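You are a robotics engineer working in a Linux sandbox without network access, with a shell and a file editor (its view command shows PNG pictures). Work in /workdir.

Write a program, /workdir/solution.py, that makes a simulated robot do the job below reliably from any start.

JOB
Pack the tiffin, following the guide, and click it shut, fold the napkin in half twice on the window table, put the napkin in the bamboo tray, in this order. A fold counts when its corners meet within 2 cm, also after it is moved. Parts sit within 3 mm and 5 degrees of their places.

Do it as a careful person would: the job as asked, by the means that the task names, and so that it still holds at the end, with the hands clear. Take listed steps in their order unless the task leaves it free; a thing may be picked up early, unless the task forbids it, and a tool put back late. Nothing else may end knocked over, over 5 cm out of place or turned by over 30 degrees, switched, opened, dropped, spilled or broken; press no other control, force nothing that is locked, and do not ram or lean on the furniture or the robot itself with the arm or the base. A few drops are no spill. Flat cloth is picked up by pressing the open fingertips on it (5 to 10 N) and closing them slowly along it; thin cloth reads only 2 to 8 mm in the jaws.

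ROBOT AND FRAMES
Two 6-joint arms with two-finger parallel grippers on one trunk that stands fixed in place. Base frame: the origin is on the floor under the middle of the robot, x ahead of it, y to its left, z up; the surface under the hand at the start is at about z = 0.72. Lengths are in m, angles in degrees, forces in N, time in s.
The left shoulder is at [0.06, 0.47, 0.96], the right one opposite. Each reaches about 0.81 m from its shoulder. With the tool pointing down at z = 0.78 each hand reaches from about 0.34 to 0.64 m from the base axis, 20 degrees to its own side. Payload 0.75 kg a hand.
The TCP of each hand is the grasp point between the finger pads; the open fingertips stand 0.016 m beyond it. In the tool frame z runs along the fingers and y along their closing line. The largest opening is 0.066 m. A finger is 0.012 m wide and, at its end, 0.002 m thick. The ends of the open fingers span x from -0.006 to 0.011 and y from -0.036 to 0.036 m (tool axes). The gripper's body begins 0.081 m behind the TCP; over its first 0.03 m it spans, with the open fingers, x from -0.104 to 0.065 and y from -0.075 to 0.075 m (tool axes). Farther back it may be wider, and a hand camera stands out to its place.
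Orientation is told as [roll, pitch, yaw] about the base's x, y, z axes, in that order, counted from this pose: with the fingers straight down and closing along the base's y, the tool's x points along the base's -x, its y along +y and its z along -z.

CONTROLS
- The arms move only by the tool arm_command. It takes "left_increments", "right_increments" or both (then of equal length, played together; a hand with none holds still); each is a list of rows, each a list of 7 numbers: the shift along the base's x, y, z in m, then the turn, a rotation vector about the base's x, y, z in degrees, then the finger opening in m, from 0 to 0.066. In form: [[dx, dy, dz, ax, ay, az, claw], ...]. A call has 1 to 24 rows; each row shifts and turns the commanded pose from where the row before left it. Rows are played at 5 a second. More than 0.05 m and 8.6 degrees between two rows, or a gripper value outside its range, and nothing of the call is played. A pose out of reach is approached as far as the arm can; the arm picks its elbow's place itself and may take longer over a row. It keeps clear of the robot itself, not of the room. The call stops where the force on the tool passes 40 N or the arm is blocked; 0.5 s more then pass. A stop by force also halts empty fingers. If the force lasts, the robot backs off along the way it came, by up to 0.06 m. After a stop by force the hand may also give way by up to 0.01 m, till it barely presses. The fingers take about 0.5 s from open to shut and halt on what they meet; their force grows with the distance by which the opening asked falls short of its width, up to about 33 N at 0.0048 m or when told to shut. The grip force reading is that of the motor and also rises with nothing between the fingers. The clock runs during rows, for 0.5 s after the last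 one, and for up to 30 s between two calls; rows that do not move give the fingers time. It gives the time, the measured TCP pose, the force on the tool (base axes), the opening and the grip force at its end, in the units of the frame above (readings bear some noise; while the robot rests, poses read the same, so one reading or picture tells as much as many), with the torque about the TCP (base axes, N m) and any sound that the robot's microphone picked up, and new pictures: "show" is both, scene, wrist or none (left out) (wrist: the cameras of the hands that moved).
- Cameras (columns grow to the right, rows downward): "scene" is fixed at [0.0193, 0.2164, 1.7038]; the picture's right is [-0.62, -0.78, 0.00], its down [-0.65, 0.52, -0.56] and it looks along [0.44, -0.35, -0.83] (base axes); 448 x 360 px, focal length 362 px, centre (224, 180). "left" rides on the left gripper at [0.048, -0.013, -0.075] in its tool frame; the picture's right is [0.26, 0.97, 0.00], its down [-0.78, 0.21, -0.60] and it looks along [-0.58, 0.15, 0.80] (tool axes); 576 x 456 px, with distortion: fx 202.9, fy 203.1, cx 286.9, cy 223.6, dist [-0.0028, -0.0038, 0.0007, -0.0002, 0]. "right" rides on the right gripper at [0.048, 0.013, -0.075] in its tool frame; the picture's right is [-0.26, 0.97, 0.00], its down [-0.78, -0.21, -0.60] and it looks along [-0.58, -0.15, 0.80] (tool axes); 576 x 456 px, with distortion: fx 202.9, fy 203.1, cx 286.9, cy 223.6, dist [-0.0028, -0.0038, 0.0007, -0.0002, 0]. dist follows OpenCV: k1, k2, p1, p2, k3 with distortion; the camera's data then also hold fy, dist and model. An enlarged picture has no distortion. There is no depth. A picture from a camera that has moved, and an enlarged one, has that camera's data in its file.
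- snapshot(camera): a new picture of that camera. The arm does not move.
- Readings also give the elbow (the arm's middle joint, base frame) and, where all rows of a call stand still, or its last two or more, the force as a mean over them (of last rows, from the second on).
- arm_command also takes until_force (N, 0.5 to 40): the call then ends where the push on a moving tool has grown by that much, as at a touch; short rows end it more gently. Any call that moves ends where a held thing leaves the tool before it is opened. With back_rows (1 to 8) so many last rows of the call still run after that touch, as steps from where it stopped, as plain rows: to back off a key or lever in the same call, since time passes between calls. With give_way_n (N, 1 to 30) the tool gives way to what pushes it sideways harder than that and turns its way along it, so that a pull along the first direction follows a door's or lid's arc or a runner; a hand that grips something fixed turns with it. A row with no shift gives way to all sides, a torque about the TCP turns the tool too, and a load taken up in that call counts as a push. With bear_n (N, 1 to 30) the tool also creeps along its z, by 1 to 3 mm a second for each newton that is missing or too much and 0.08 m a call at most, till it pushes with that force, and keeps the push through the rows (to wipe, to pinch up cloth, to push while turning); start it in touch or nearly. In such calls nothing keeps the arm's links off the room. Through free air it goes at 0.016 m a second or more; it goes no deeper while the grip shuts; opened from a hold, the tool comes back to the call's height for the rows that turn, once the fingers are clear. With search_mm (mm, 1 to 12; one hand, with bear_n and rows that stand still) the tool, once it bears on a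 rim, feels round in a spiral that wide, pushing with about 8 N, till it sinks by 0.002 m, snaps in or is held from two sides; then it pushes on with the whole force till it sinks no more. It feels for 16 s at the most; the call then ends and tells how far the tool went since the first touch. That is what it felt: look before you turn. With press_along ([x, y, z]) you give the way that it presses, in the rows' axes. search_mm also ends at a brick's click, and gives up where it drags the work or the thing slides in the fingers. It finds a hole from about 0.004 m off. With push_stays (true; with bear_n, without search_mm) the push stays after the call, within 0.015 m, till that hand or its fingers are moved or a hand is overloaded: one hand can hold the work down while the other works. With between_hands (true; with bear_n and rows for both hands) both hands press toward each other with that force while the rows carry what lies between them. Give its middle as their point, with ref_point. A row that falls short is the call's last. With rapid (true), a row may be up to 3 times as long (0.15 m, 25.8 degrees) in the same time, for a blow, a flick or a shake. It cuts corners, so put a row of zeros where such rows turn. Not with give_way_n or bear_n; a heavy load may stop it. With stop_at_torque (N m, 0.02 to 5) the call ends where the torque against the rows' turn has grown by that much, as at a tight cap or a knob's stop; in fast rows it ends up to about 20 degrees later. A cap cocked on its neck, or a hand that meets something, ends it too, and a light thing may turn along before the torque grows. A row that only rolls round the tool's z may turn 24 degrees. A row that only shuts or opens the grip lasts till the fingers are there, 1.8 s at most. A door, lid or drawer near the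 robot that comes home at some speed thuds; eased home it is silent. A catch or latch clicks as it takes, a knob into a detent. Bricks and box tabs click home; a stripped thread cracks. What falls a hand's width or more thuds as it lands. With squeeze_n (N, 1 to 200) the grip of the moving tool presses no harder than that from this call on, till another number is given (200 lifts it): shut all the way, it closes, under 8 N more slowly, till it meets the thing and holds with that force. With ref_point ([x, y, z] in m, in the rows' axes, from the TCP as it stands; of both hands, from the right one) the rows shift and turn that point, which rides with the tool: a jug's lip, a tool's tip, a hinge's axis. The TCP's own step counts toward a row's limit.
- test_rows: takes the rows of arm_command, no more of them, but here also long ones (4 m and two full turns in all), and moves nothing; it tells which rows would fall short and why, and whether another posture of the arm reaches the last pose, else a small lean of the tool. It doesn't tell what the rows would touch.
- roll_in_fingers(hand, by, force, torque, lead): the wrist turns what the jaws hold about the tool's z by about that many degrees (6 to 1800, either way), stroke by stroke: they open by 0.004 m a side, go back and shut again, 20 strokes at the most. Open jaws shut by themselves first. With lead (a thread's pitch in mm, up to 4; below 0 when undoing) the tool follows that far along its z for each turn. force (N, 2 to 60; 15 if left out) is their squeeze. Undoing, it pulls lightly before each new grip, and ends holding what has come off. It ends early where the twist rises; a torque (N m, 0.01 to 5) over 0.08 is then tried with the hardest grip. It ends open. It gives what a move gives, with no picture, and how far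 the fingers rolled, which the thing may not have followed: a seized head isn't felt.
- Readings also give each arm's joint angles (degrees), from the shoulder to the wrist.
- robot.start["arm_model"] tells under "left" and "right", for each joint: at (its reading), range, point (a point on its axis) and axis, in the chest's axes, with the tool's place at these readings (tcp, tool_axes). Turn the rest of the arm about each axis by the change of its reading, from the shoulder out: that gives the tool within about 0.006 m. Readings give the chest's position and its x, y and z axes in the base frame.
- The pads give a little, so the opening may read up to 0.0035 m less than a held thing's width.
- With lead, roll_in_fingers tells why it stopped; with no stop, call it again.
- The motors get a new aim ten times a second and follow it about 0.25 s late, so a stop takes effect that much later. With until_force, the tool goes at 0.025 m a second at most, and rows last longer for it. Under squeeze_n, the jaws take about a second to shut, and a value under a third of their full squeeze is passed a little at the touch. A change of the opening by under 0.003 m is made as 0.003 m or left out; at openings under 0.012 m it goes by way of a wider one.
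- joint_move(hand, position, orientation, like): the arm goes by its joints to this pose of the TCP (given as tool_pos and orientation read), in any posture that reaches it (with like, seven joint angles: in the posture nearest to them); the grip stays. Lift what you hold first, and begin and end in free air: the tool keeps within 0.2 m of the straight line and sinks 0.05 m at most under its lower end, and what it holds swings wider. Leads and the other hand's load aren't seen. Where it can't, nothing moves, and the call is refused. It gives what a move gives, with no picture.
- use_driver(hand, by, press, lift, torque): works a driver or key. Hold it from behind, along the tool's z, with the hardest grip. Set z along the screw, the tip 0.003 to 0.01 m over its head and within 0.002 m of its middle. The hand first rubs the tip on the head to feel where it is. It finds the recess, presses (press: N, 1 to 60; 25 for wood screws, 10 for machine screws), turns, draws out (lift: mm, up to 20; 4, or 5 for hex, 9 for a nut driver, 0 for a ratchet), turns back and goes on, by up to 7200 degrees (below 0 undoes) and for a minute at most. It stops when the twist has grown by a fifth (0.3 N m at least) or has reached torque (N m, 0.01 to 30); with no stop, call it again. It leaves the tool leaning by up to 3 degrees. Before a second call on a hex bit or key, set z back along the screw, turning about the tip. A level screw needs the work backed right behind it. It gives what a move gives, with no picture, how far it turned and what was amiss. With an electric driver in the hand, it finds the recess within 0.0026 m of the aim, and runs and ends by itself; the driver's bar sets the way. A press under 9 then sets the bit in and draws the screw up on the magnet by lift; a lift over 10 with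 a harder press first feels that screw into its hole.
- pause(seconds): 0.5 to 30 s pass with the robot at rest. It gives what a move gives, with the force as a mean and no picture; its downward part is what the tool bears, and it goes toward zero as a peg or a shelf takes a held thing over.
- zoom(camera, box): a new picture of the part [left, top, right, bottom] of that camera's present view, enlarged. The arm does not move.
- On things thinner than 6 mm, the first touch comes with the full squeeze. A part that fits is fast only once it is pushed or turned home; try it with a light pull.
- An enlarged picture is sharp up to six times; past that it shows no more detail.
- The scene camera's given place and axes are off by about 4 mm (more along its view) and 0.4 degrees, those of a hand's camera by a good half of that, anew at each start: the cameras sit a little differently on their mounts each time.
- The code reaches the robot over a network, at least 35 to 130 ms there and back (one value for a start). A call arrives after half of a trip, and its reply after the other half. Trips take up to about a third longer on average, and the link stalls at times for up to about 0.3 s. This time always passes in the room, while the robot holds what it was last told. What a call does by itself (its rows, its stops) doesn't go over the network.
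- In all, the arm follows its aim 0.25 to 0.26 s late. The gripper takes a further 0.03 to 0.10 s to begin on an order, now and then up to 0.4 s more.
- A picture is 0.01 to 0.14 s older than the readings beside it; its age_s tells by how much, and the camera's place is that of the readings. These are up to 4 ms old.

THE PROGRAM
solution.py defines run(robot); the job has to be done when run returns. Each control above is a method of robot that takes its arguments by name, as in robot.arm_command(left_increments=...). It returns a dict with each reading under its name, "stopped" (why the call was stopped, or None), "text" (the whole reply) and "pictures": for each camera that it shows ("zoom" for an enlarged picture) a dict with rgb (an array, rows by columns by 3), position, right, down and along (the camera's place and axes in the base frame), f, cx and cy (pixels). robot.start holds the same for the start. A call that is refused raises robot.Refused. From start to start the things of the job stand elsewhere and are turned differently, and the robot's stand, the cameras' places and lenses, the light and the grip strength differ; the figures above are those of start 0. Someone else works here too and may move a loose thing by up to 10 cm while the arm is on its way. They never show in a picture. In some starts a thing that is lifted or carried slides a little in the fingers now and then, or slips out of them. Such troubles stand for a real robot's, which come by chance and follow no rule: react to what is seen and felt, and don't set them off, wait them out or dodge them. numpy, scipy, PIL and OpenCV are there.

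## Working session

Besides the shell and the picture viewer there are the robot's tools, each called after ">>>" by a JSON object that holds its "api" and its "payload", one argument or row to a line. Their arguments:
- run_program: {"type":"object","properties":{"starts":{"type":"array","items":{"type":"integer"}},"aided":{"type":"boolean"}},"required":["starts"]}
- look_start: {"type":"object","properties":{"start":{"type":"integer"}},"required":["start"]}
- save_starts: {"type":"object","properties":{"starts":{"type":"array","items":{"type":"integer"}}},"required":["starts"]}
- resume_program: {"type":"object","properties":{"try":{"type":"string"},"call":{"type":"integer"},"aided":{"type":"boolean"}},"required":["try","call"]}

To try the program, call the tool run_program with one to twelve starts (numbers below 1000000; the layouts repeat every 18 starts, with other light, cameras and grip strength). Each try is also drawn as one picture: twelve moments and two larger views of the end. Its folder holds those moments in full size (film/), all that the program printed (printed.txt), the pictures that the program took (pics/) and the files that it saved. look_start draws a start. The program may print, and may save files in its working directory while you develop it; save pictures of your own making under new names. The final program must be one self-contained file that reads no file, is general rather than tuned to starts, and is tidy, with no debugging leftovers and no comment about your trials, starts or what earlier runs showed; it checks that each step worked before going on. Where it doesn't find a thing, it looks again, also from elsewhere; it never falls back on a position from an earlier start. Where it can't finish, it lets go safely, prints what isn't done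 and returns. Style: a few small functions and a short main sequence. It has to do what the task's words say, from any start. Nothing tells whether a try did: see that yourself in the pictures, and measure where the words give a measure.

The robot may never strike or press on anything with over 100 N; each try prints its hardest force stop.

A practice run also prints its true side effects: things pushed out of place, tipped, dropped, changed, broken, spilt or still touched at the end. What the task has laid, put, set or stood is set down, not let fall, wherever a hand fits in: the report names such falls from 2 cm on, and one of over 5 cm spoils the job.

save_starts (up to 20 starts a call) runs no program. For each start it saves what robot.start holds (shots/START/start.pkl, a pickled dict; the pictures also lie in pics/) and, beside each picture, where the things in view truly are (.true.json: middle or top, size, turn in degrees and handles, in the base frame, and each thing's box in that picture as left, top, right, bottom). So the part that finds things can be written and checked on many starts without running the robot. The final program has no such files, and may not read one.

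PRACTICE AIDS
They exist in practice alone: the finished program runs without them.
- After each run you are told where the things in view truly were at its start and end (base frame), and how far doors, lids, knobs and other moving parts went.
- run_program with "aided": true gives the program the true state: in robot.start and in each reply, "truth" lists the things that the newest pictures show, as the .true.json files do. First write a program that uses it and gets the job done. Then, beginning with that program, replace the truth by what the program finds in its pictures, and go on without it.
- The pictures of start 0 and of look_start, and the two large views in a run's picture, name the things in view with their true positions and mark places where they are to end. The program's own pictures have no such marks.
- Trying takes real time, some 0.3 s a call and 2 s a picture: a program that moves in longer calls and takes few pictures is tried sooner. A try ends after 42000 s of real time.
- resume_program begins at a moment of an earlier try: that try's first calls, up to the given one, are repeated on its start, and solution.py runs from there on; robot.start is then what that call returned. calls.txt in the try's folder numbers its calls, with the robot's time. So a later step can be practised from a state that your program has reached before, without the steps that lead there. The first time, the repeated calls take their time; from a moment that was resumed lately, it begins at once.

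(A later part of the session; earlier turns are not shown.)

View /workdir/v/a.png

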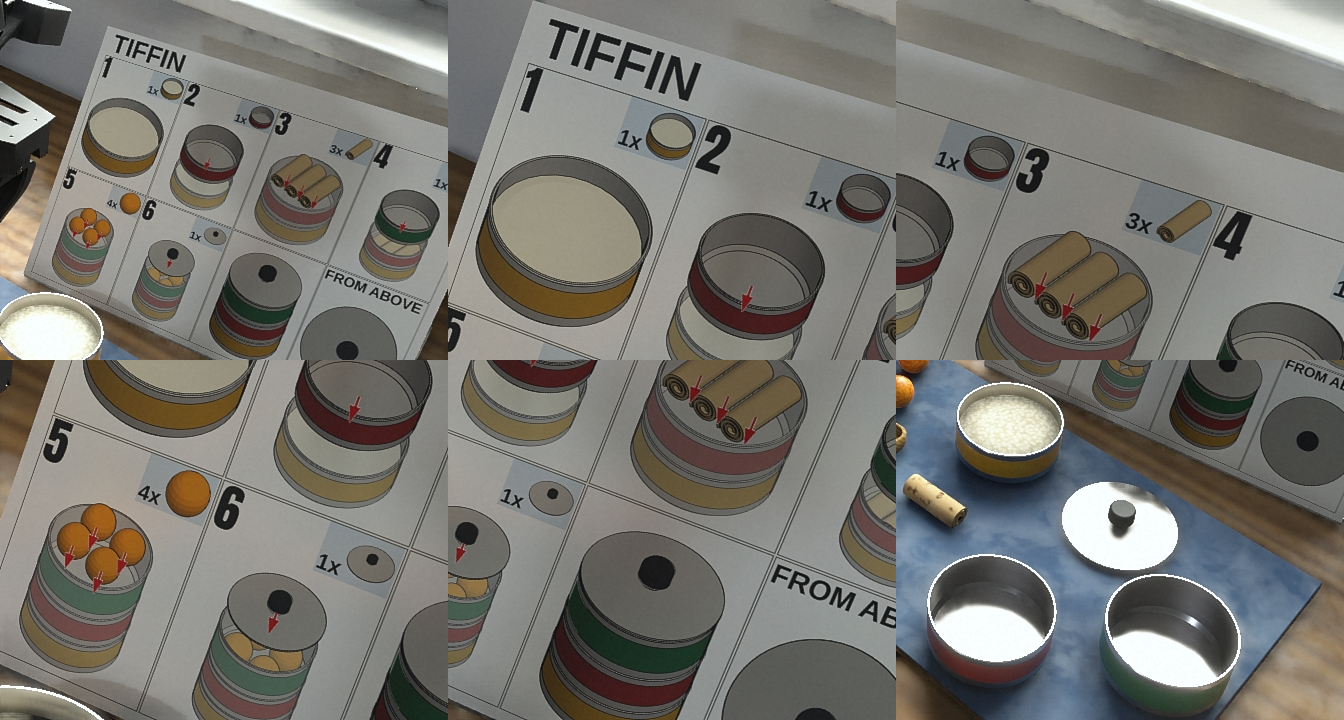

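```bash
cd /workdir
cat > solution.py <<'EOF'
import numpy as np, pickle
from scipy.spatial.transform import Rotation as Rot
R0=np.diag([-1.,1,-1])
def pose(r,h): return np.array(r[h+'_tool_pos']), Rot.from_euler('xyz',r[h+'_orientation'],degrees=True)
def run(robot):
    log=[robot.start]
    cmd={h:pose(robot.start,h) for h in ('left','right')}
    def go(h,p,e,w=0.066,show='wrist'):
        p=np.array(p,float); R=Rot.from_euler('xyz',e,degrees=True)
        d=p-cmd[h][0]; a=(R*cmd[h][1].inv()).as_rotvec(degrees=True)
        n=int(max(1,np.ceil(np.linalg.norm(d)/0.03),np.ceil(np.linalg.norm(a)/7)))
        rows=[list(d/n)+list(a/n)+[w]]*n+[[0]*6+[w]]*3
        r=robot.arm_command(**{h+'_increments':rows},show=show)
        cmd[h]=(p,R)
        print(h,p,e,'->',np.round((np.array(r[h+'_tool_pos'])-p)*1000,1),r[h+'_orientation'],r[h+'_ft_force'],r['stopped'],r['t'])
        log.append(r); return r
    r=go('left',[0.25,0.35,1.0],[0,0,0],show='none'); print(r['text'])
    for p,e in [([0.35,-0.5,0.98],[0,0,0]),([0.35,-0.5,0.98],[0,25,0]),([0.45,-0.5,0.98],[0,25,0]),([0.45,-0.5,0.88],[0,0,0]),([0.53,-0.47,0.88],[0,0,0]),([0.34,-0.6,0.86],[0,0,0]),([0.42,-0.72,0.86],[0,0,0]),([0.42,-0.6,0.88],[0,0,60]),([0.42,-0.4,0.88],[0,0,-60]),([0.5,-0.3,0.88],[0,0,0]),([0.45,-0.5,0.88],[0,0,0])]:
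        go('right',p,e)
    go('right',[0.45,-0.5,0.88],[0,0,0],w=0.03)
    go('right',[0.45,-0.5,0.88],[0,0,0],w=0.0)
    go('right',[0.45,-0.5,0.88],[0,0,0],w=0.066,show='both')
    pickle.dump(log,open('log.pkl','wb'))
EOF
```

```text
(no output)
```

>>> {"api": "run_program", "payload": {
  "starts": [0],
  "aided": true
}}

```text
start 0: the program ran to its end; ended at 38 s after 15 calls; force stops 0; side effects: none; picture: runs/003_start0/film.png
truly, at the start (base frame, m): yellow rice tin middle [0.53, -0.465, 0.752], turned -90.0 degrees; roti roll middle [0.294, -0.465, 0.739], turned 0.0 degrees; roti roll middle [0.437, -0.562, 0.739], turned -176.0 degrees; roti roll middle [0.414, -0.465, 0.739], turned 0.0 degrees; laddoo sweet middle [0.496, -0.31, 0.747], turned 172.0 degrees; laddoo sweet middle [0.563, -0.206, 0.747], turned -82.0 degrees; laddoo sweet middle [0.587, -0.339, 0.747], turned 156.0 degrees; red tiffin tin middle [0.335, -0.602, 0.752], turned -90.0 degrees; green tiffin tin middle [0.42, -0.728, 0.755], turned -90.0 degrees; tiffin lid middle [0.52, -0.615, 0.744], turned -90.0 degrees; napkin middle [0.421, 0.065, 0.72], its own corners [[0.334, 0.235, 0.721], [0.253, -0.012, 0.721], [0.502, -0.097, 0.721], [0.582, 0.15, 0.722]], 100% lying open; window table top [0.605, -0.45, 0.72], turned -90.0 degrees; tray top [0.367, -0.292, 0.733], turned -90.0 degrees; blue board middle [0.435, -0.49, 0.724], turned -90.0 degrees; bamboo tray middle [0.367, -0.292, 0.739], turned -90.0 degrees
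truly, at the end (base frame, m): yellow rice tin middle [0.53, -0.465, 0.752], turned -90.0 degrees; roti roll middle [0.294, -0.465, 0.739], turned 0.0 degrees; roti roll middle [0.437, -0.562, 0.739], turned -176.0 degrees; roti roll middle [0.414, -0.465, 0.739], turned 0.0 degrees; laddoo sweet middle [0.501, -0.255, 0.747], turned -90.0 degrees; laddoo sweet middle [0.496, -0.31, 0.747], turned 172.0 degrees; laddoo sweet middle [0.563, -0.206, 0.747], turned -82.0 degrees; laddoo sweet middle [0.587, -0.339, 0.747], turned 156.0 degrees; red tiffin tin middle [0.335, -0.602, 0.752], turned -90.0 degrees; green tiffin tin middle [0.42, -0.728, 0.755], turned -90.0 degrees; tiffin lid middle [0.52, -0.615, 0.744], turned -90.0 degrees; napkin middle [0.421, 0.065, 0.72], its own corners [[0.334, 0.235, 0.721], [0.253, -0.012, 0.721], [0.502, -0.097, 0.721], [0.582, 0.15, 0.722]], 100% lying open; window table top [0.605, -0.45, 0.72], turned -90.0 degrees; tray top [0.367, -0.292, 0.733], turned -90.0 degrees; blue board middle [0.435, -0.49, 0.724], turned -90.0 degrees; bamboo tray middle [0.367, -0.292, 0.739], turned -90.0 degrees
left [0.25 0.35 1.  ] [0, 0, 0] -> [ 2.4 -0.9  9.4] [-0.6, 0.0, 0.1] [5.6, -4.0, 3.7] None 4.0
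t: 4.0
left_tool_pos: [0.2524, 0.3491, 1.0094]
left_orientation: [-0.6, 0.0, 0.1]
left_ft_force: [5.6, -4.0, 3.7]
left_mean force: [5.41, -3.94, 1.79]
left_ft_torque: [0.21, 0.11, 0.0]
left_width: 0.0659
left_grip_force: 0.1
left_joint angles: [31.7, -24.4, 0.0, 123.8, 0.6, 80.4, 31.6]
left_elbow: [0.0009, 0.5069, 1.258]
right_tool_pos: [0.3235, -0.4539, 0.9761]
right_orientation: [-0.1, 0.7, 0.1]
right_ft_force: [1.9, 0.0, 0.0]
right_mean force: [0.98, -0.03, -0.68]
right_ft_torque: [-0.01, -0.13, -0.01]
right_width: 0.0659
right_grip_force: 0.1
right_joint angles: [3.5, -14.9, 0.0, 122.3, -0.1, 73.4, 3.4]
right_elbow: [0.04, -0.4712, 1.2649]
left joints allow a turn about the tool's z of: [200.0, -140.0]
chest position: [0.0002, 0.0, 0.9599]
chest axes: [[1.0, 0.0, 0.0], [0.0, 1.0, 0.0], [0.0, 0.0, 1.0]]
right [ 0.35 -0.5   0.98] [0, 0, 0] -> [-3.7  1.7 -2.7] [0.0, 0.4, 0.1] [-6.2, 0.8, -1.5] None 5.7
right [ 0.35 -0.5   0.98] [0, 25, 0] -> [-0.3  0.3 -0.6] [0.2, 24.9, 0.1] [-7.1, 1.0, -2.7] None 7.8
right [ 0.45 -0.5   0.98] [0, 25, 0] -> [-0.2 -1.  -1.2] [-0.1, 25.1, 0.0] [-11.5, 0.4, -1.8] None 9.8
right [ 0.45 -0.5   0.88] [0, 0, 0] -> [-1.4  2.5 -7.3] [0.1, 1.2, 0.1] [6.9, -0.2, -2.4] None 11.9
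right [ 0.53 -0.47  0.88] [0, 0, 0] -> [-2.1 -0.2 -2.9] [0.1, 0.4, 0.1] [-10.6, 0.4, -1.0] None 13.7
right [ 0.34 -0.6   0.86] [0, 0, 0] -> [ 1.6  0.1 -1.1] [0.5, 0.8, -0.1] [6.8, -2.7, -1.1] None 16.6
right [ 0.42 -0.72  0.86] [0, 0, 0] -> [ 0.   3.1 -0.9] [0.4, 0.0, -0.1] [-8.4, 5.1, 0.5] None 18.8
right [ 0.42 -0.6   0.88] [0, 0, 60] -> [-1.2  0.3 -6. ] [1.5, -0.4, 59.9] [9.2, -3.2, -3.1] None 21.9
right [ 0.42 -0.4   0.88] [0, 0, -60] -> [-2.9 -2.4 -1.2] [-0.8, -0.5, -59.9] [-8.2, -1.7, -0.2] None 26.7
right [ 0.5  -0.3   0.88] [0, 0, 0] -> [-1.  -0.8 -3.9] [-0.4, 0.0, -0.4] [-9.6, -4.2, -0.4] None 29.8
right [ 0.45 -0.5   0.88] [0, 0, 0] -> [-2.   0.1 -5.7] [0.0, 0.9, -0.3] [9.4, -0.3, -1.8] None 32.4
right [ 0.45 -0.5   0.88] [0, 0, 0] -> [-2.2  0.1 -5.6] [0.0, 0.9, 0.0] [9.0, -1.1, -1.5] None 34.5
right [ 0.45 -0.5   0.88] [0, 0, 0] -> [-2.3  0.1 -5.5] [0.0, 0.9, 0.0] [10.0, -1.0, -2.4] None 36.1
right [ 0.45 -0.5   0.88] [0, 0, 0] -> [-2.5  0.1 -5.4] [0.0, 0.9, 0.0] [10.0, 0.1, -2.2] None 38.0
```

```bash
cd /workdir; ls runs/003_start0 runs/003_start0/pics | tr '\n' ' '; cat > mont.py <<'EOF'
import sys,glob
from PIL import Image, ImageDraw
def mont(fs,out='v/a.png',cols=3,w=448):
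    ims=[Image.open(f).convert('RGB') if isinstance(f,str) else Image.fromarray(f) for f in fs]
    h=max(int(im.size[1]*w/im.size[0]) for im in ims)
    cols=min(cols,len(ims))
    W=Image.new('RGB',(w*cols,h*((len(ims)+cols-1)//cols)))
    for i,im in enumerate(ims):
        im=im.resize((w,int(im.size[1]*w/im.size[0])),Image.LANCZOS)
        if isinstance(fs[i],str): ImageDraw.Draw(im).text((3,3),fs[i].split('/')[-1],fill=(255,255,0))
        W.paste(im,((i%cols)*w,(i//cols)*h))
    W.save(out)
if __name__=='__main__':
    cols=int(sys.argv[1]); w=int(sys.argv[2])
    mont(sys.argv[3:],cols=cols,w=w)
EOF
python3 mont.py 3 480 $(ls runs/003_start0/pics/*right.png | sed -n '3,11p')
```

```text
runs/003_start0: calls.txt film film.png log.pkl pics printed.txt solution.py  runs/003_start0/pics: 000_left.json 000_left.png 000_right.json 000_right.png 000_scene.json 000_scene.png 002_right.json 002_right.png 004_right.json 004_right.png 005_right.json 005_right.png 006_right.json 006_right.png 008_right.json 008_right.png 009_right.json 009_right.png 010_right.json 010_right.png 012_right.json 012_right.png 013_right.json 013_right.png 015_right.json 015_right.png 016_right.json 016_right.png 018_right.json 018_right.png 019_right.json 019_right.png 020_right.json 020_right.png 020_scene.json 020_scene.png 
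```

View /workdir/v/a.png

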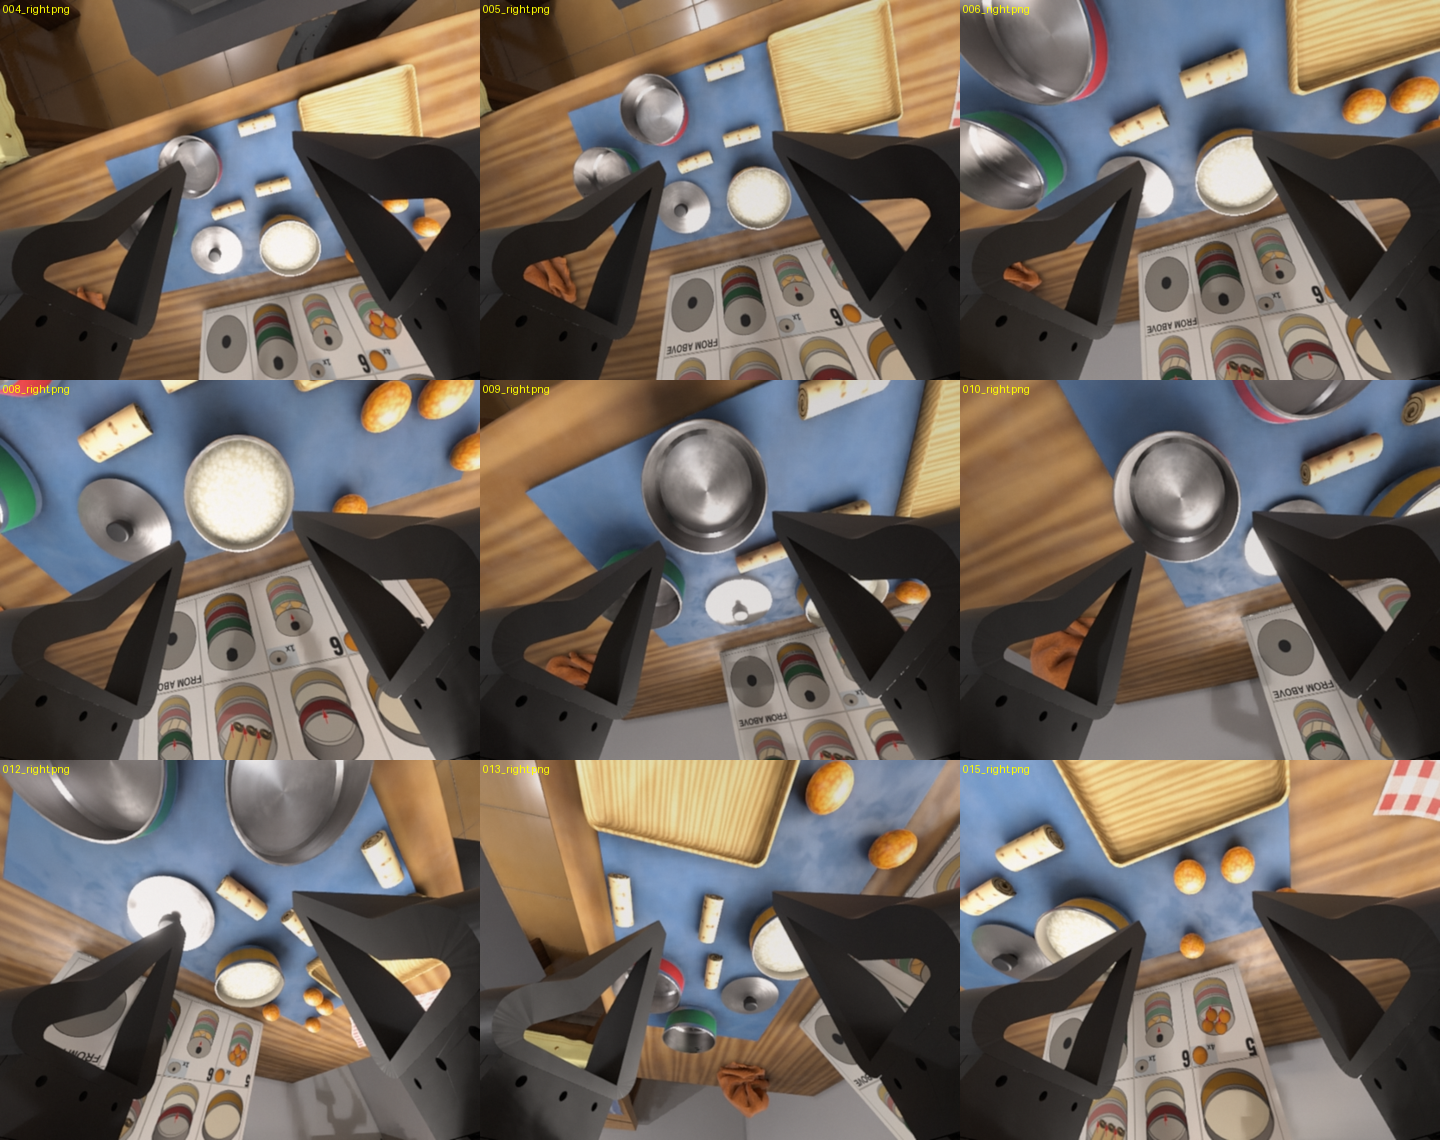

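```bash
cd /workdir; cat > dev.py <<'EOF'
import numpy as np, cv2, pickle, json, glob
from scipy.spatial.transform import Rotation as Rot
from scipy.optimize import least_squares
from PIL import Image
from mont import mont
def loadpic(f):
    p=json.load(open(f[:-4]+'.json')); p={k:(np.array(v) if isinstance(v,list) else v) for k,v in p.items()}
    p['rgb']=np.array(Image.open(f).convert('RGB')); return p
def camRt(p):
    R=np.array([p['right'],p['down'],p['along']]).T
    u,_,vt=np.linalg.svd(R); return u@vt,np.array(p['position'])
def proj(p,X,Rt=None):
    R,t=Rt or camRt(p)
    c=(np.asarray(X)-t)@R; x=c[...,0]/c[...,2]; y=c[...,1]/c[...,2]
    if 'dist' in p:
        k1,k2,p1,p2,k3=p['dist']; r2=x*x+y*y; k=1+k1*r2+k2*r2*r2
        x,y=x*k+2*p1*x*y+p2*(r2+2*x*x),y*k+p1*(r2+2*y*y)+2*p2*x*y
    return np.stack([p['f']*x+p['cx'],p.get('fy',p['f'])*y+p['cy']],-1),c[...,2]
def circ(c,r,n=72):
    a=np.linspace(0,2*np.pi,n,endpoint=False); return np.array(c)+r*np.c_[np.cos(a),np.sin(a),0*a]
def model(truth,t):
    L=[]
    for o in truth:
        n=o['name']
        if 'tin' in n.split(): L.append(circ([*o['centre'][:2],o['foot_top_z'][1]],0.056))
        if n=='tiffin lid': L.append(circ([*o['centre'][:2],o['foot_top_z'][1]],0.01)); L.append(circ([*o['centre'][:2],o['foot_top_z'][0]+.008],0.056))
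        if n=='laddoo sweet':
            c=np.array(o['centre']); d=c-t; d/=np.linalg.norm(d); u=np.cross(d,[0,1,0]); u/=np.linalg.norm(u); v=np.cross(d,u)
            a=np.linspace(0,2*np.pi,24,endpoint=False); L.append(c+0.018*(np.outer(np.cos(a),u)+np.outer(np.sin(a),v)))
        if n in('blue board','bamboo tray','roti roll'):
            y=np.radians(o['yaw']); R=np.array([[np.cos(y),-np.sin(y)],[np.sin(y),np.cos(y)]])
            q=np.array([[1,1],[1,-1],[-1,-1],[-1,1],[1,1]])*np.array(o['size'][:2])/2@R.T+o['centre'][:2]
            q=np.vstack([np.linspace(q[i],q[i+1],30 if n!='roti roll' else 3,endpoint=False) for i in range(4)])
            L.append(np.c_[q,np.full(len(q),o['foot_top_z'][1] if n!='roti roll' else o['centre'][2])])
    return L
def overlay(p,L,Rt=None,col=(0,255,0),im=None):
    im=p['rgb'].copy() if im is None else im
    for X in L:
        uv,z=proj(p,X,Rt)
        for i in range(len(X)):
            j=(i+1)%len(X)
            if z[i]>0.02 and z[j]>0.02 and abs(uv[[i,j]]-250).max()<500: cv2.line(im,tuple(np.int32(uv[i]*16)),tuple(np.int32(uv[j]*16)),col,1,cv2.LINE_AA,4)
    return im
EOF
python3 -c "
from dev import *
log=pickle.load(open('runs/003_start0/log.pkl','rb'))
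T={}
for r in log:
    for o in r.get('truth',[]): T[(o['name'],tuple(o.get('centre',o.get('top'))))]=o
T=list(T.values()); pickle.dump(T,open('T0.pkl','wb'))
ims=[]
for i in [0,4,6,7,9,10]:
    p=log[i]['pictures']['right']; ims.append(overlay(p,model(T,p['position'])))
mont(ims,w=480)
print(log[3]['truth'][0])
"
```

```text
{'name': 'yellow rice tin', 'centre': [0.53, -0.465, 0.752], 'size': [0.112, 0.112, 0.046], 'yaw': -90.0, 'tilt': 0, 'foot_top_z': [0.729, 0.775]}
```

View /workdir/v/a.png

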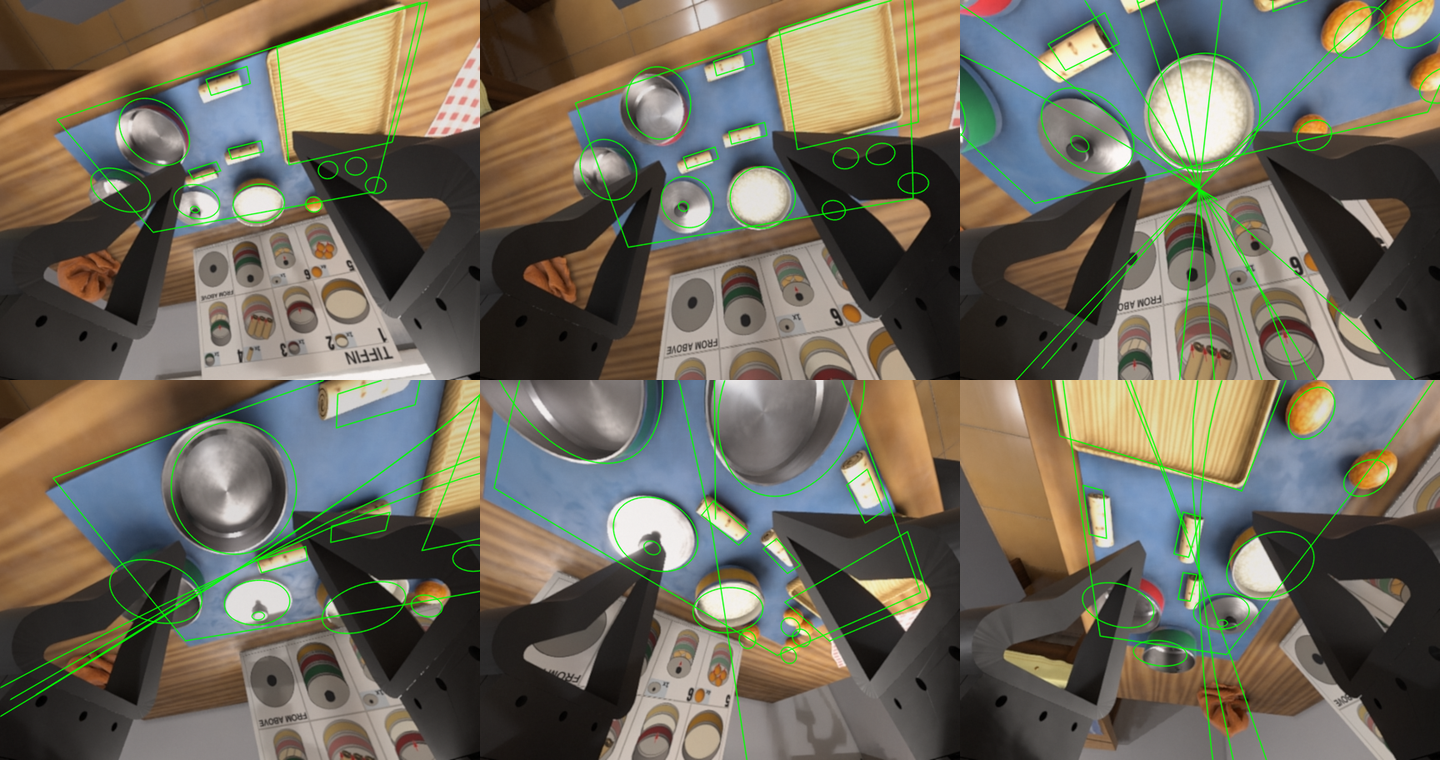

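```bash
cd /workdir; cat > head0.py <<'EOF'
import numpy as np, pickle
from scipy.spatial.transform import Rotation as Rot
R0=np.diag([-1.,1,-1])
def pose(r,h): return np.array(r[h+'_tool_pos']), Rot.from_euler('xyz',r[h+'_orientation'],degrees=True)
class X:
    def __init__(s,robot):
        s.robot=robot; s.log=[robot.start]; s.cmd={h:pose(robot.start,h) for h in ('left','right')}; s.w={h:robot.start[h+'_width'] for h in ('left','right')}; s.r=robot.start
    def go(s,h,p,e,w=None,show='none',step=0.03,still=3,**kw):
        if w is not None: s.w[h]=w
        w=s.w[h]; cmd=s.cmd
        p=np.array(p,float); R=Rot.from_euler('xyz',e,degrees=True)
        d=p-cmd[h][0]; a=(R*cmd[h][1].inv()).as_rotvec(degrees=True)
        n=int(max(1,np.ceil(np.linalg.norm(d)/step),np.ceil(np.linalg.norm(a)/7)))
        rows=[list(d/n)+list(a/n)+[w]]*n+[[0]*6+[w]]*still
        r=s.robot.arm_command(**{h+'_increments':rows},show=show,**kw)
        cmd[h]=(p,R)
        print(h,p,e,'->',np.round((np.array(r[h+'_tool_pos'])-p)*1000,1),r[h+'_orientation'],r[h+'_ft_force'],r[h+'_width'],r[h+'_grip_force'],r['stopped'],r['t'])
        s.log.append(r); s.r=r; return r
    def zoom(s,cam,P,half):
        p=s.r['pictures'].get(cam) if 'pictures' in s.r else None
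        if p is None: p=s.robot.start['pictures'][cam]
        d=np.array(P)-p['position']; z=d@p['along']; u=p['f']*(d@p['right'])/z+p['cx']; v=p['f']*(d@p['down'])/z+p['cy']; h=half*p['f']/z
        H,W=p['rgb'].shape[:2]
        return s.robot.zoom(camera=cam,box=[max(0,u-h*1.25),max(0,v-h),min(W,u+h*1.25),min(H,v+h)])
    def save(s): pickle.dump(s.log,open('log.pkl','wb'))
EOF
cat head0.py > solution.py; cat >> solution.py <<'EOF'
def run(robot):
    x=X(robot)
    x.go('right',[0.50,-0.46,0.93],[0,-30,0],show='wrist')
    robot.zoom(camera='right',box=[190,130,400,300])
    robot.zoom(camera='right',box=[190,230,400,400])
    x.go('right',[0.55,-0.40,0.93],[0,-30,0],show='wrist')
    robot.zoom(camera='right',box=[190,130,400,300])
    robot.zoom(camera='right',box=[190,230,400,400])
    x.go('right',[0.335,-0.602,0.83],[0,0,0],show='wrist')
    robot.zoom(camera='right',box=[150,0,430,230])
    x.go('right',[0.42,-0.50,0.80],[0,0,0],show='wrist')
    robot.zoom(camera='right',box=[0,0,280,230])
    robot.zoom(camera='right',box=[200,100,400,260])
    x.go('right',[0.42,-0.50,1.0],[0,0,0],show='none')
    x.go('right',[0.42,-0.70,1.25],[0,-70,0],show='none')
    x.go('right',[0.42,-0.70,1.25],[0,-70,0],show='both')
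    x.zoom('scene',[0.40,-0.7,1.26],0.08)
    x.go('right',[0.42,-0.70,1.25],[0,-70,0],w=0.02,show='both')
    x.zoom('scene',[0.40,-0.7,1.26],0.08)
    x.save()
EOF
```

```text
(no output)
```

>>> {"api": "run_program", "payload": {
  "starts": [12],
  "aided": true
}}

```text
start 12: the program ran to its end; ended at 19 s after 17 calls; force stops 0; side effects: none; picture: runs/004_start12/film.png
truly, at the start (base frame, m): yellow rice tin middle [0.53, -0.465, 0.752], turned -90.0 degrees; roti roll middle [0.294, -0.465, 0.739], turned 0.0 degrees; roti roll middle [0.354, -0.465, 0.739], turned 0.0 degrees; roti roll middle [0.414, -0.465, 0.739], turned 0.0 degrees; laddoo sweet middle [0.501, -0.255, 0.747], turned -90.0 degrees; laddoo sweet middle [0.501, -0.33, 0.747], turned -90.0 degrees; laddoo sweet middle [0.558, -0.212, 0.747], turned 65.0 degrees; laddoo sweet middle [0.587, -0.304, 0.747], turned -101.0 degrees; red tiffin tin middle [0.335, -0.602, 0.752], turned -90.0 degrees; green tiffin tin middle [0.42, -0.728, 0.755], turned -90.0 degrees; tiffin lid middle [0.52, -0.615, 0.744], turned -90.0 degrees; napkin middle [0.392, 0.161, 0.72], its own corners [[0.261, 0.299, 0.721], [0.253, 0.039, 0.721], [0.516, 0.028, 0.721], [0.524, 0.287, 0.722]], 100% lying open; tray top [0.367, -0.292, 0.733], turned -90.0 degrees; blue board middle [0.435, -0.49, 0.724], turned -90.0 degrees; bamboo tray middle [0.367, -0.292, 0.739], turned -90.0 degrees; tiffin guide middle [0.761, -0.485, 0.853], turned -86.0 degrees
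truly, at the end (base frame, m): yellow rice tin middle [0.53, -0.465, 0.752], turned -90.0 degrees; roti roll middle [0.294, -0.465, 0.739], turned 0.0 degrees; roti roll middle [0.354, -0.465, 0.739], turned 0.0 degrees; roti roll middle [0.414, -0.465, 0.739], turned 0.0 degrees; laddoo sweet middle [0.501, -0.255, 0.747], turned -90.0 degrees; laddoo sweet middle [0.501, -0.33, 0.747], turned -90.0 degrees; laddoo sweet middle [0.558, -0.212, 0.747], turned 65.0 degrees; laddoo sweet middle [0.587, -0.304, 0.747], turned -101.0 degrees; red tiffin tin middle [0.335, -0.602, 0.752], turned -90.0 degrees; green tiffin tin middle [0.42, -0.728, 0.755], turned -90.0 degrees; tiffin lid middle [0.52, -0.615, 0.744], turned -90.0 degrees; napkin middle [0.392, 0.161, 0.72], its own corners [[0.261, 0.299, 0.721], [0.253, 0.039, 0.721], [0.516, 0.028, 0.721], [0.524, 0.287, 0.722]], 100% lying open; tray top [0.367, -0.292, 0.733], turned -90.0 degrees; bamboo tray middle [0.367, -0.292, 0.739], turned -90.0 degrees
right [ 0.5  -0.46  0.93] [0, -30, 0] -> [ 0.3 -1.   2.6] [-0.2, -30.4, -0.1] [0.9, -1.0, 4.7] 0.066 0.2 None 2.2
right [ 0.55 -0.4   0.93] [0, -30, 0] -> [-2.7 -1.2 -3.3] [-0.3, -29.8, 0.1] [-8.8, -1.4, -1.0] 0.066 0.1 None 4.2
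right [ 0.335 -0.602  0.83 ] [0, 0, 0] -> [3.2 0.4 4.9] [0.0, -1.1, 0.0] [0.3, -0.5, 2.4] 0.066 0.0 None 7.8
right [ 0.42 -0.5   0.8 ] [0, 0, 0] -> [-3.1  0.  -0.3] [0.1, -0.1, 0.1] [-7.0, 0.4, 2.1] 0.066 0.1 None 10.1
right [ 0.42 -0.5   1.  ] [0, 0, 0] -> [-0.8  0.8 -8.2] [0.2, 1.1, 0.3] [0.4, -0.4, -4.3] 0.066 0.0 None 12.9
right [ 0.42 -0.7   1.25] [0, -70, 0] -> [ 3.2 -0.5 -4.1] [2.0, -69.7, -2.0] [-3.6, 6.1, -4.9] 0.066 0.0 None 16.3
right [ 0.42 -0.7   1.25] [0, -70, 0] -> [ 3.2 -0.6 -3.8] [1.9, -69.7, -1.9] [-2.8, 6.2, -4.9] 0.066 0.1 None 17.7
right [ 0.42 -0.7   1.25] [0, -70, 0] -> [ 3.6 -0.5 -2.5] [0.9, -70.1, -0.8] [-0.4, 0.7, -0.2] 0.0202 0.1 None 19.4
```

```bash
cd /workdir; python3 mont.py 3 480 $(ls runs/004_start12/pics/*zoom.png); grep -h -o '"name": "tiffin guide[^}]*' shots/*/pics/*.true.json | sort -u
```

```text
"name": "tiffin guide", "centre": [0.738, -0.357, 0.853], "size": [0.42, 0.193, 0.265], "yaw": -94.0, "tilt": 0, "foot_top_z": [0.72, 0.985], "box": [249, 97, 353, 230]
"name": "tiffin guide", "centre": [0.738, -0.357, 0.853], "size": [0.42, 0.193, 0.265], "yaw": -94.0, "tilt": 0, "foot_top_z": [0.72, 0.985], "box": [266, 224, 476, 396]
"name": "tiffin guide", "centre": [0.738, -0.357, 0.853], "size": [0.42, 0.193, 0.265], "yaw": -94.0, "tilt": 0, "foot_top_z": [0.72, 0.985], "box": [39, 261, 205, 472]
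"name": "tiffin guide", "centre": [0.761, -0.485, 0.853], "size": [0.42, 0.193, 0.265], "yaw": -86.0, "tilt": 0, "foot_top_z": [0.72, 0.985], "box": [234, 228, 483, 432]
"name": "tiffin guide", "centre": [0.761, -0.485, 0.853], "size": [0.42, 0.193, 0.265], "yaw": -86.0, "tilt": 0, "foot_top_z": [0.72, 0.985], "box": [258, 81, 427, 241]
"name": "tiffin guide", "centre": [0.761, -0.485, 0.853], "size": [0.42, 0.193, 0.265], "yaw": -86.0, "tilt": 0, "foot_top_z": [0.72, 0.985], "box": [29, 239, 159, 434]
```

View /workdir/v/a.png

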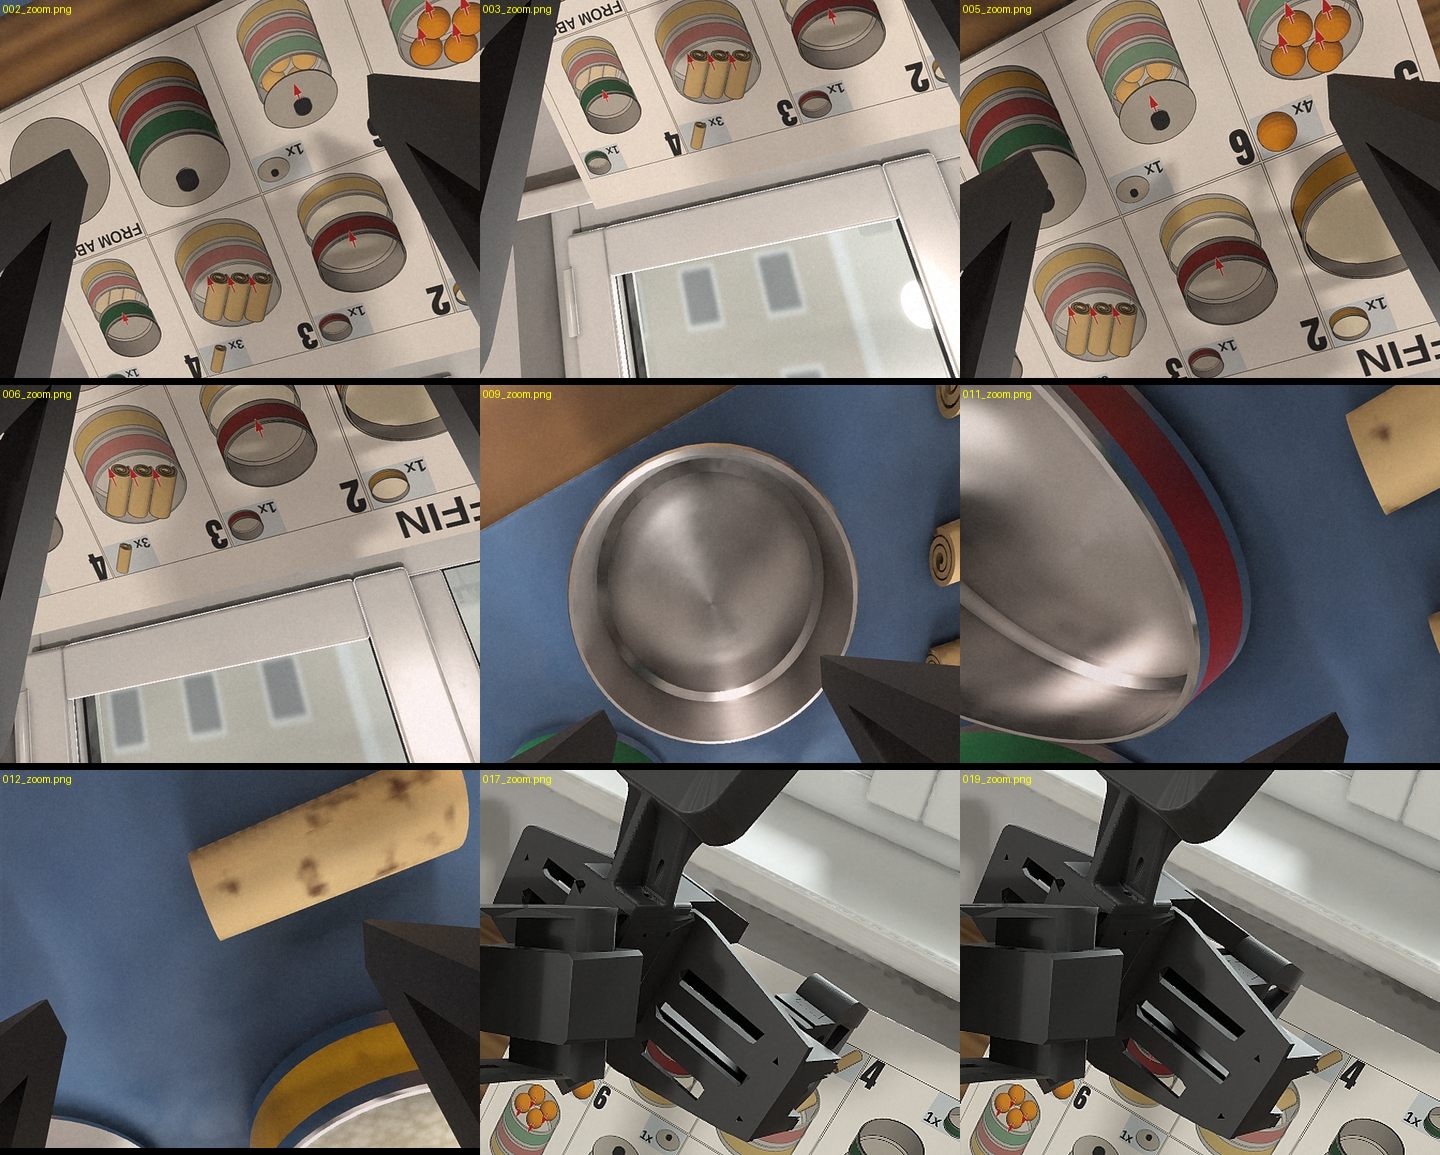

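```bash
cd /workdir; cat head0.py > solution.py; cat >> solution.py <<'EOF'
def run(robot):
    x=X(robot)
    x.go('right',[0.55,-0.40,0.93],[0,-30,0],show='wrist')
    robot.zoom(camera='right',box=[235,215,335,295])
    x.go('right',[0.55,-0.33,0.93],[0,-30,0],show='wrist')
    robot.zoom(camera='right',box=[265,100,365,180])
    x.go('right',[0.55,-0.53,0.98],[0,-30,0],show='wrist')
    robot.zoom(camera='right',box=[250,150,380,250])
    x.go('right',[0.40,-0.4,1.05],[0,0,0])
    x.go('right',[0.40,-0.10,1.05],[0,0,90],w=0.02)
    x.go('left',[0.30,0.15,1.05],[0,0,-90])
    x.go('left',[0.40,0.04,1.05],[0,-54,-90],show='wrist')
    x.zoom('left',[0.40,-0.10,1.08],0.07)
    x.go('right',[0.40,-0.12,1.05],[0,0,0],w=0.02)
    x.go('left',[0.40,0.04,1.05],[0,-54,-90],show='wrist')
    x.zoom('left',[0.40,-0.12,1.08],0.07)
    x.zoom('left',[0.40,-0.12,1.12],0.16)
    x.save()
EOF
```

```text
(no output)
```

>>> {"api": "run_program", "payload": {
  "starts": [12]
}}

```text
start 12: the program ran to its end; ended at 26 s after 15 calls; force stops 0; side effects: none; picture: runs/005_start12/film.png
truly, at the start (base frame, m): yellow rice tin middle [0.53, -0.465, 0.752], turned -90.0 degrees; roti roll middle [0.294, -0.465, 0.739], turned 0.0 degrees; roti roll middle [0.354, -0.465, 0.739], turned 0.0 degrees; roti roll middle [0.414, -0.465, 0.739], turned 0.0 degrees; laddoo sweet middle [0.501, -0.255, 0.747], turned -90.0 degrees; laddoo sweet middle [0.501, -0.33, 0.747], turned -90.0 degrees; laddoo sweet middle [0.558, -0.212, 0.747], turned 65.0 degrees; laddoo sweet middle [0.587, -0.304, 0.747], turned -101.0 degrees; red tiffin tin middle [0.335, -0.602, 0.752], turned -90.0 degrees; green tiffin tin middle [0.42, -0.728, 0.755], turned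 -90.0 degrees; tiffin lid middle [0.52, -0.615, 0.744], turned -90.0 degrees; napkin middle [0.392, 0.161, 0.72], its own corners [[0.261, 0.299, 0.721], [0.253, 0.039, 0.721], [0.516, 0.028, 0.721], [0.524, 0.287, 0.722]], 100% lying open; tray top [0.367, -0.292, 0.733], turned -90.0 degrees; blue board middle [0.435, -0.49, 0.724], turned -90.0 degrees; bamboo tray middle [0.367, -0.292, 0.739], turned -90.0 degrees; tiffin guide middle [0.761, -0.485, 0.853], turned -86.0 degrees
truly, at the end (base frame, m): yellow rice tin middle [0.53, -0.465, 0.752], turned -90.0 degrees; roti roll middle [0.294, -0.465, 0.739], turned 0.0 degrees; roti roll middle [0.354, -0.465, 0.739], turned 0.0 degrees; roti roll middle [0.414, -0.465, 0.739], turned 0.0 degrees; laddoo sweet middle [0.501, -0.255, 0.747], turned -90.0 degrees; laddoo sweet middle [0.501, -0.33, 0.747], turned -90.0 degrees; laddoo sweet middle [0.558, -0.212, 0.747], turned 65.0 degrees; laddoo sweet middle [0.587, -0.304, 0.747], turned -101.0 degrees; red tiffin tin middle [0.335, -0.602, 0.752], turned -90.0 degrees; green tiffin tin middle [0.42, -0.728, 0.755], turned -90.0 degrees; tiffin lid middle [0.52, -0.615, 0.744], turned -90.0 degrees; napkin middle [0.392, 0.161, 0.72], its own corners [[0.261, 0.299, 0.721], [0.253, 0.039, 0.721], [0.516, 0.028, 0.721], [0.524, 0.287, 0.722]], 100% lying open; window table top [0.605, -0.45, 0.72], turned -90.0 degrees; tray top [0.367, -0.292, 0.733], turned -90.0 degrees; bamboo tray middle [0.367, -0.292, 0.739], turned -90.0 degrees
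right [ 0.55 -0.4   0.93] [0, -30, 0] -> [-4.  -1.7 -3.7] [-0.3, -29.5, 0.2] [-9.1, -2.4, 1.0] 0.066 0.2 None 2.6
right [ 0.55 -0.33  0.93] [0, -30, 0] -> [-3.  -2.  -4.3] [-0.4, -29.7, 0.4] [-7.3, -2.4, -1.1] 0.066 0.1 None 4.5
right [ 0.55 -0.53  0.98] [0, -30, 0] -> [ -1.5   0.3 -13.8] [0.3, -28.6, -0.1] [-0.2, 0.0, -5.0] 0.066 0.0 None 7.1
right [ 0.4  -0.4   1.05] [0, 0, 0] -> [ 0.7 -1.9 -7.9] [-0.4, 1.0, -0.2] [1.8, 0.0, -5.0] 0.066 0.1 None 10.0
right [ 0.4  -0.1   1.05] [0, 0, 90] -> [ 1.2 -2.1 -2.9] [0.7, 0.0, 89.6] [-11.3, -12.3, -6.9] 0.0202 0.0 None 13.8
left [0.3  0.15 1.05] [0, 0, -90] -> [ 2.9 -3.   1.8] [-2.2, 0.8, -89.6] [7.6, -9.0, 4.3] 0.066 0.2 None 17.6
left [0.4  0.04 1.05] [0, -54, -90] -> [-0.3 -0.6  9. ] [-1.7, -53.9, -89.8] [1.2, -1.1, 4.2] 0.066 0.0 None 20.4
right [ 0.4  -0.12  1.05] [0, 0, 0] -> [  1.8   3.5 -13. ] [-1.4, 0.7, 0.3] [13.8, 14.4, 4.9] 0.0202 0.1 None 24.3
left [0.4  0.04 1.05] [0, -54, -90] -> [-0.1 -0.4  7.3] [-2.0, -53.8, -89.6] [-0.3, 1.1, 3.1] 0.066 0.1 None 25.7
```

```bash
cd /workdir; python3 mont.py 3 520 $(ls runs/005_start12/pics/*zoom.png)
```

```text
(no output)
```

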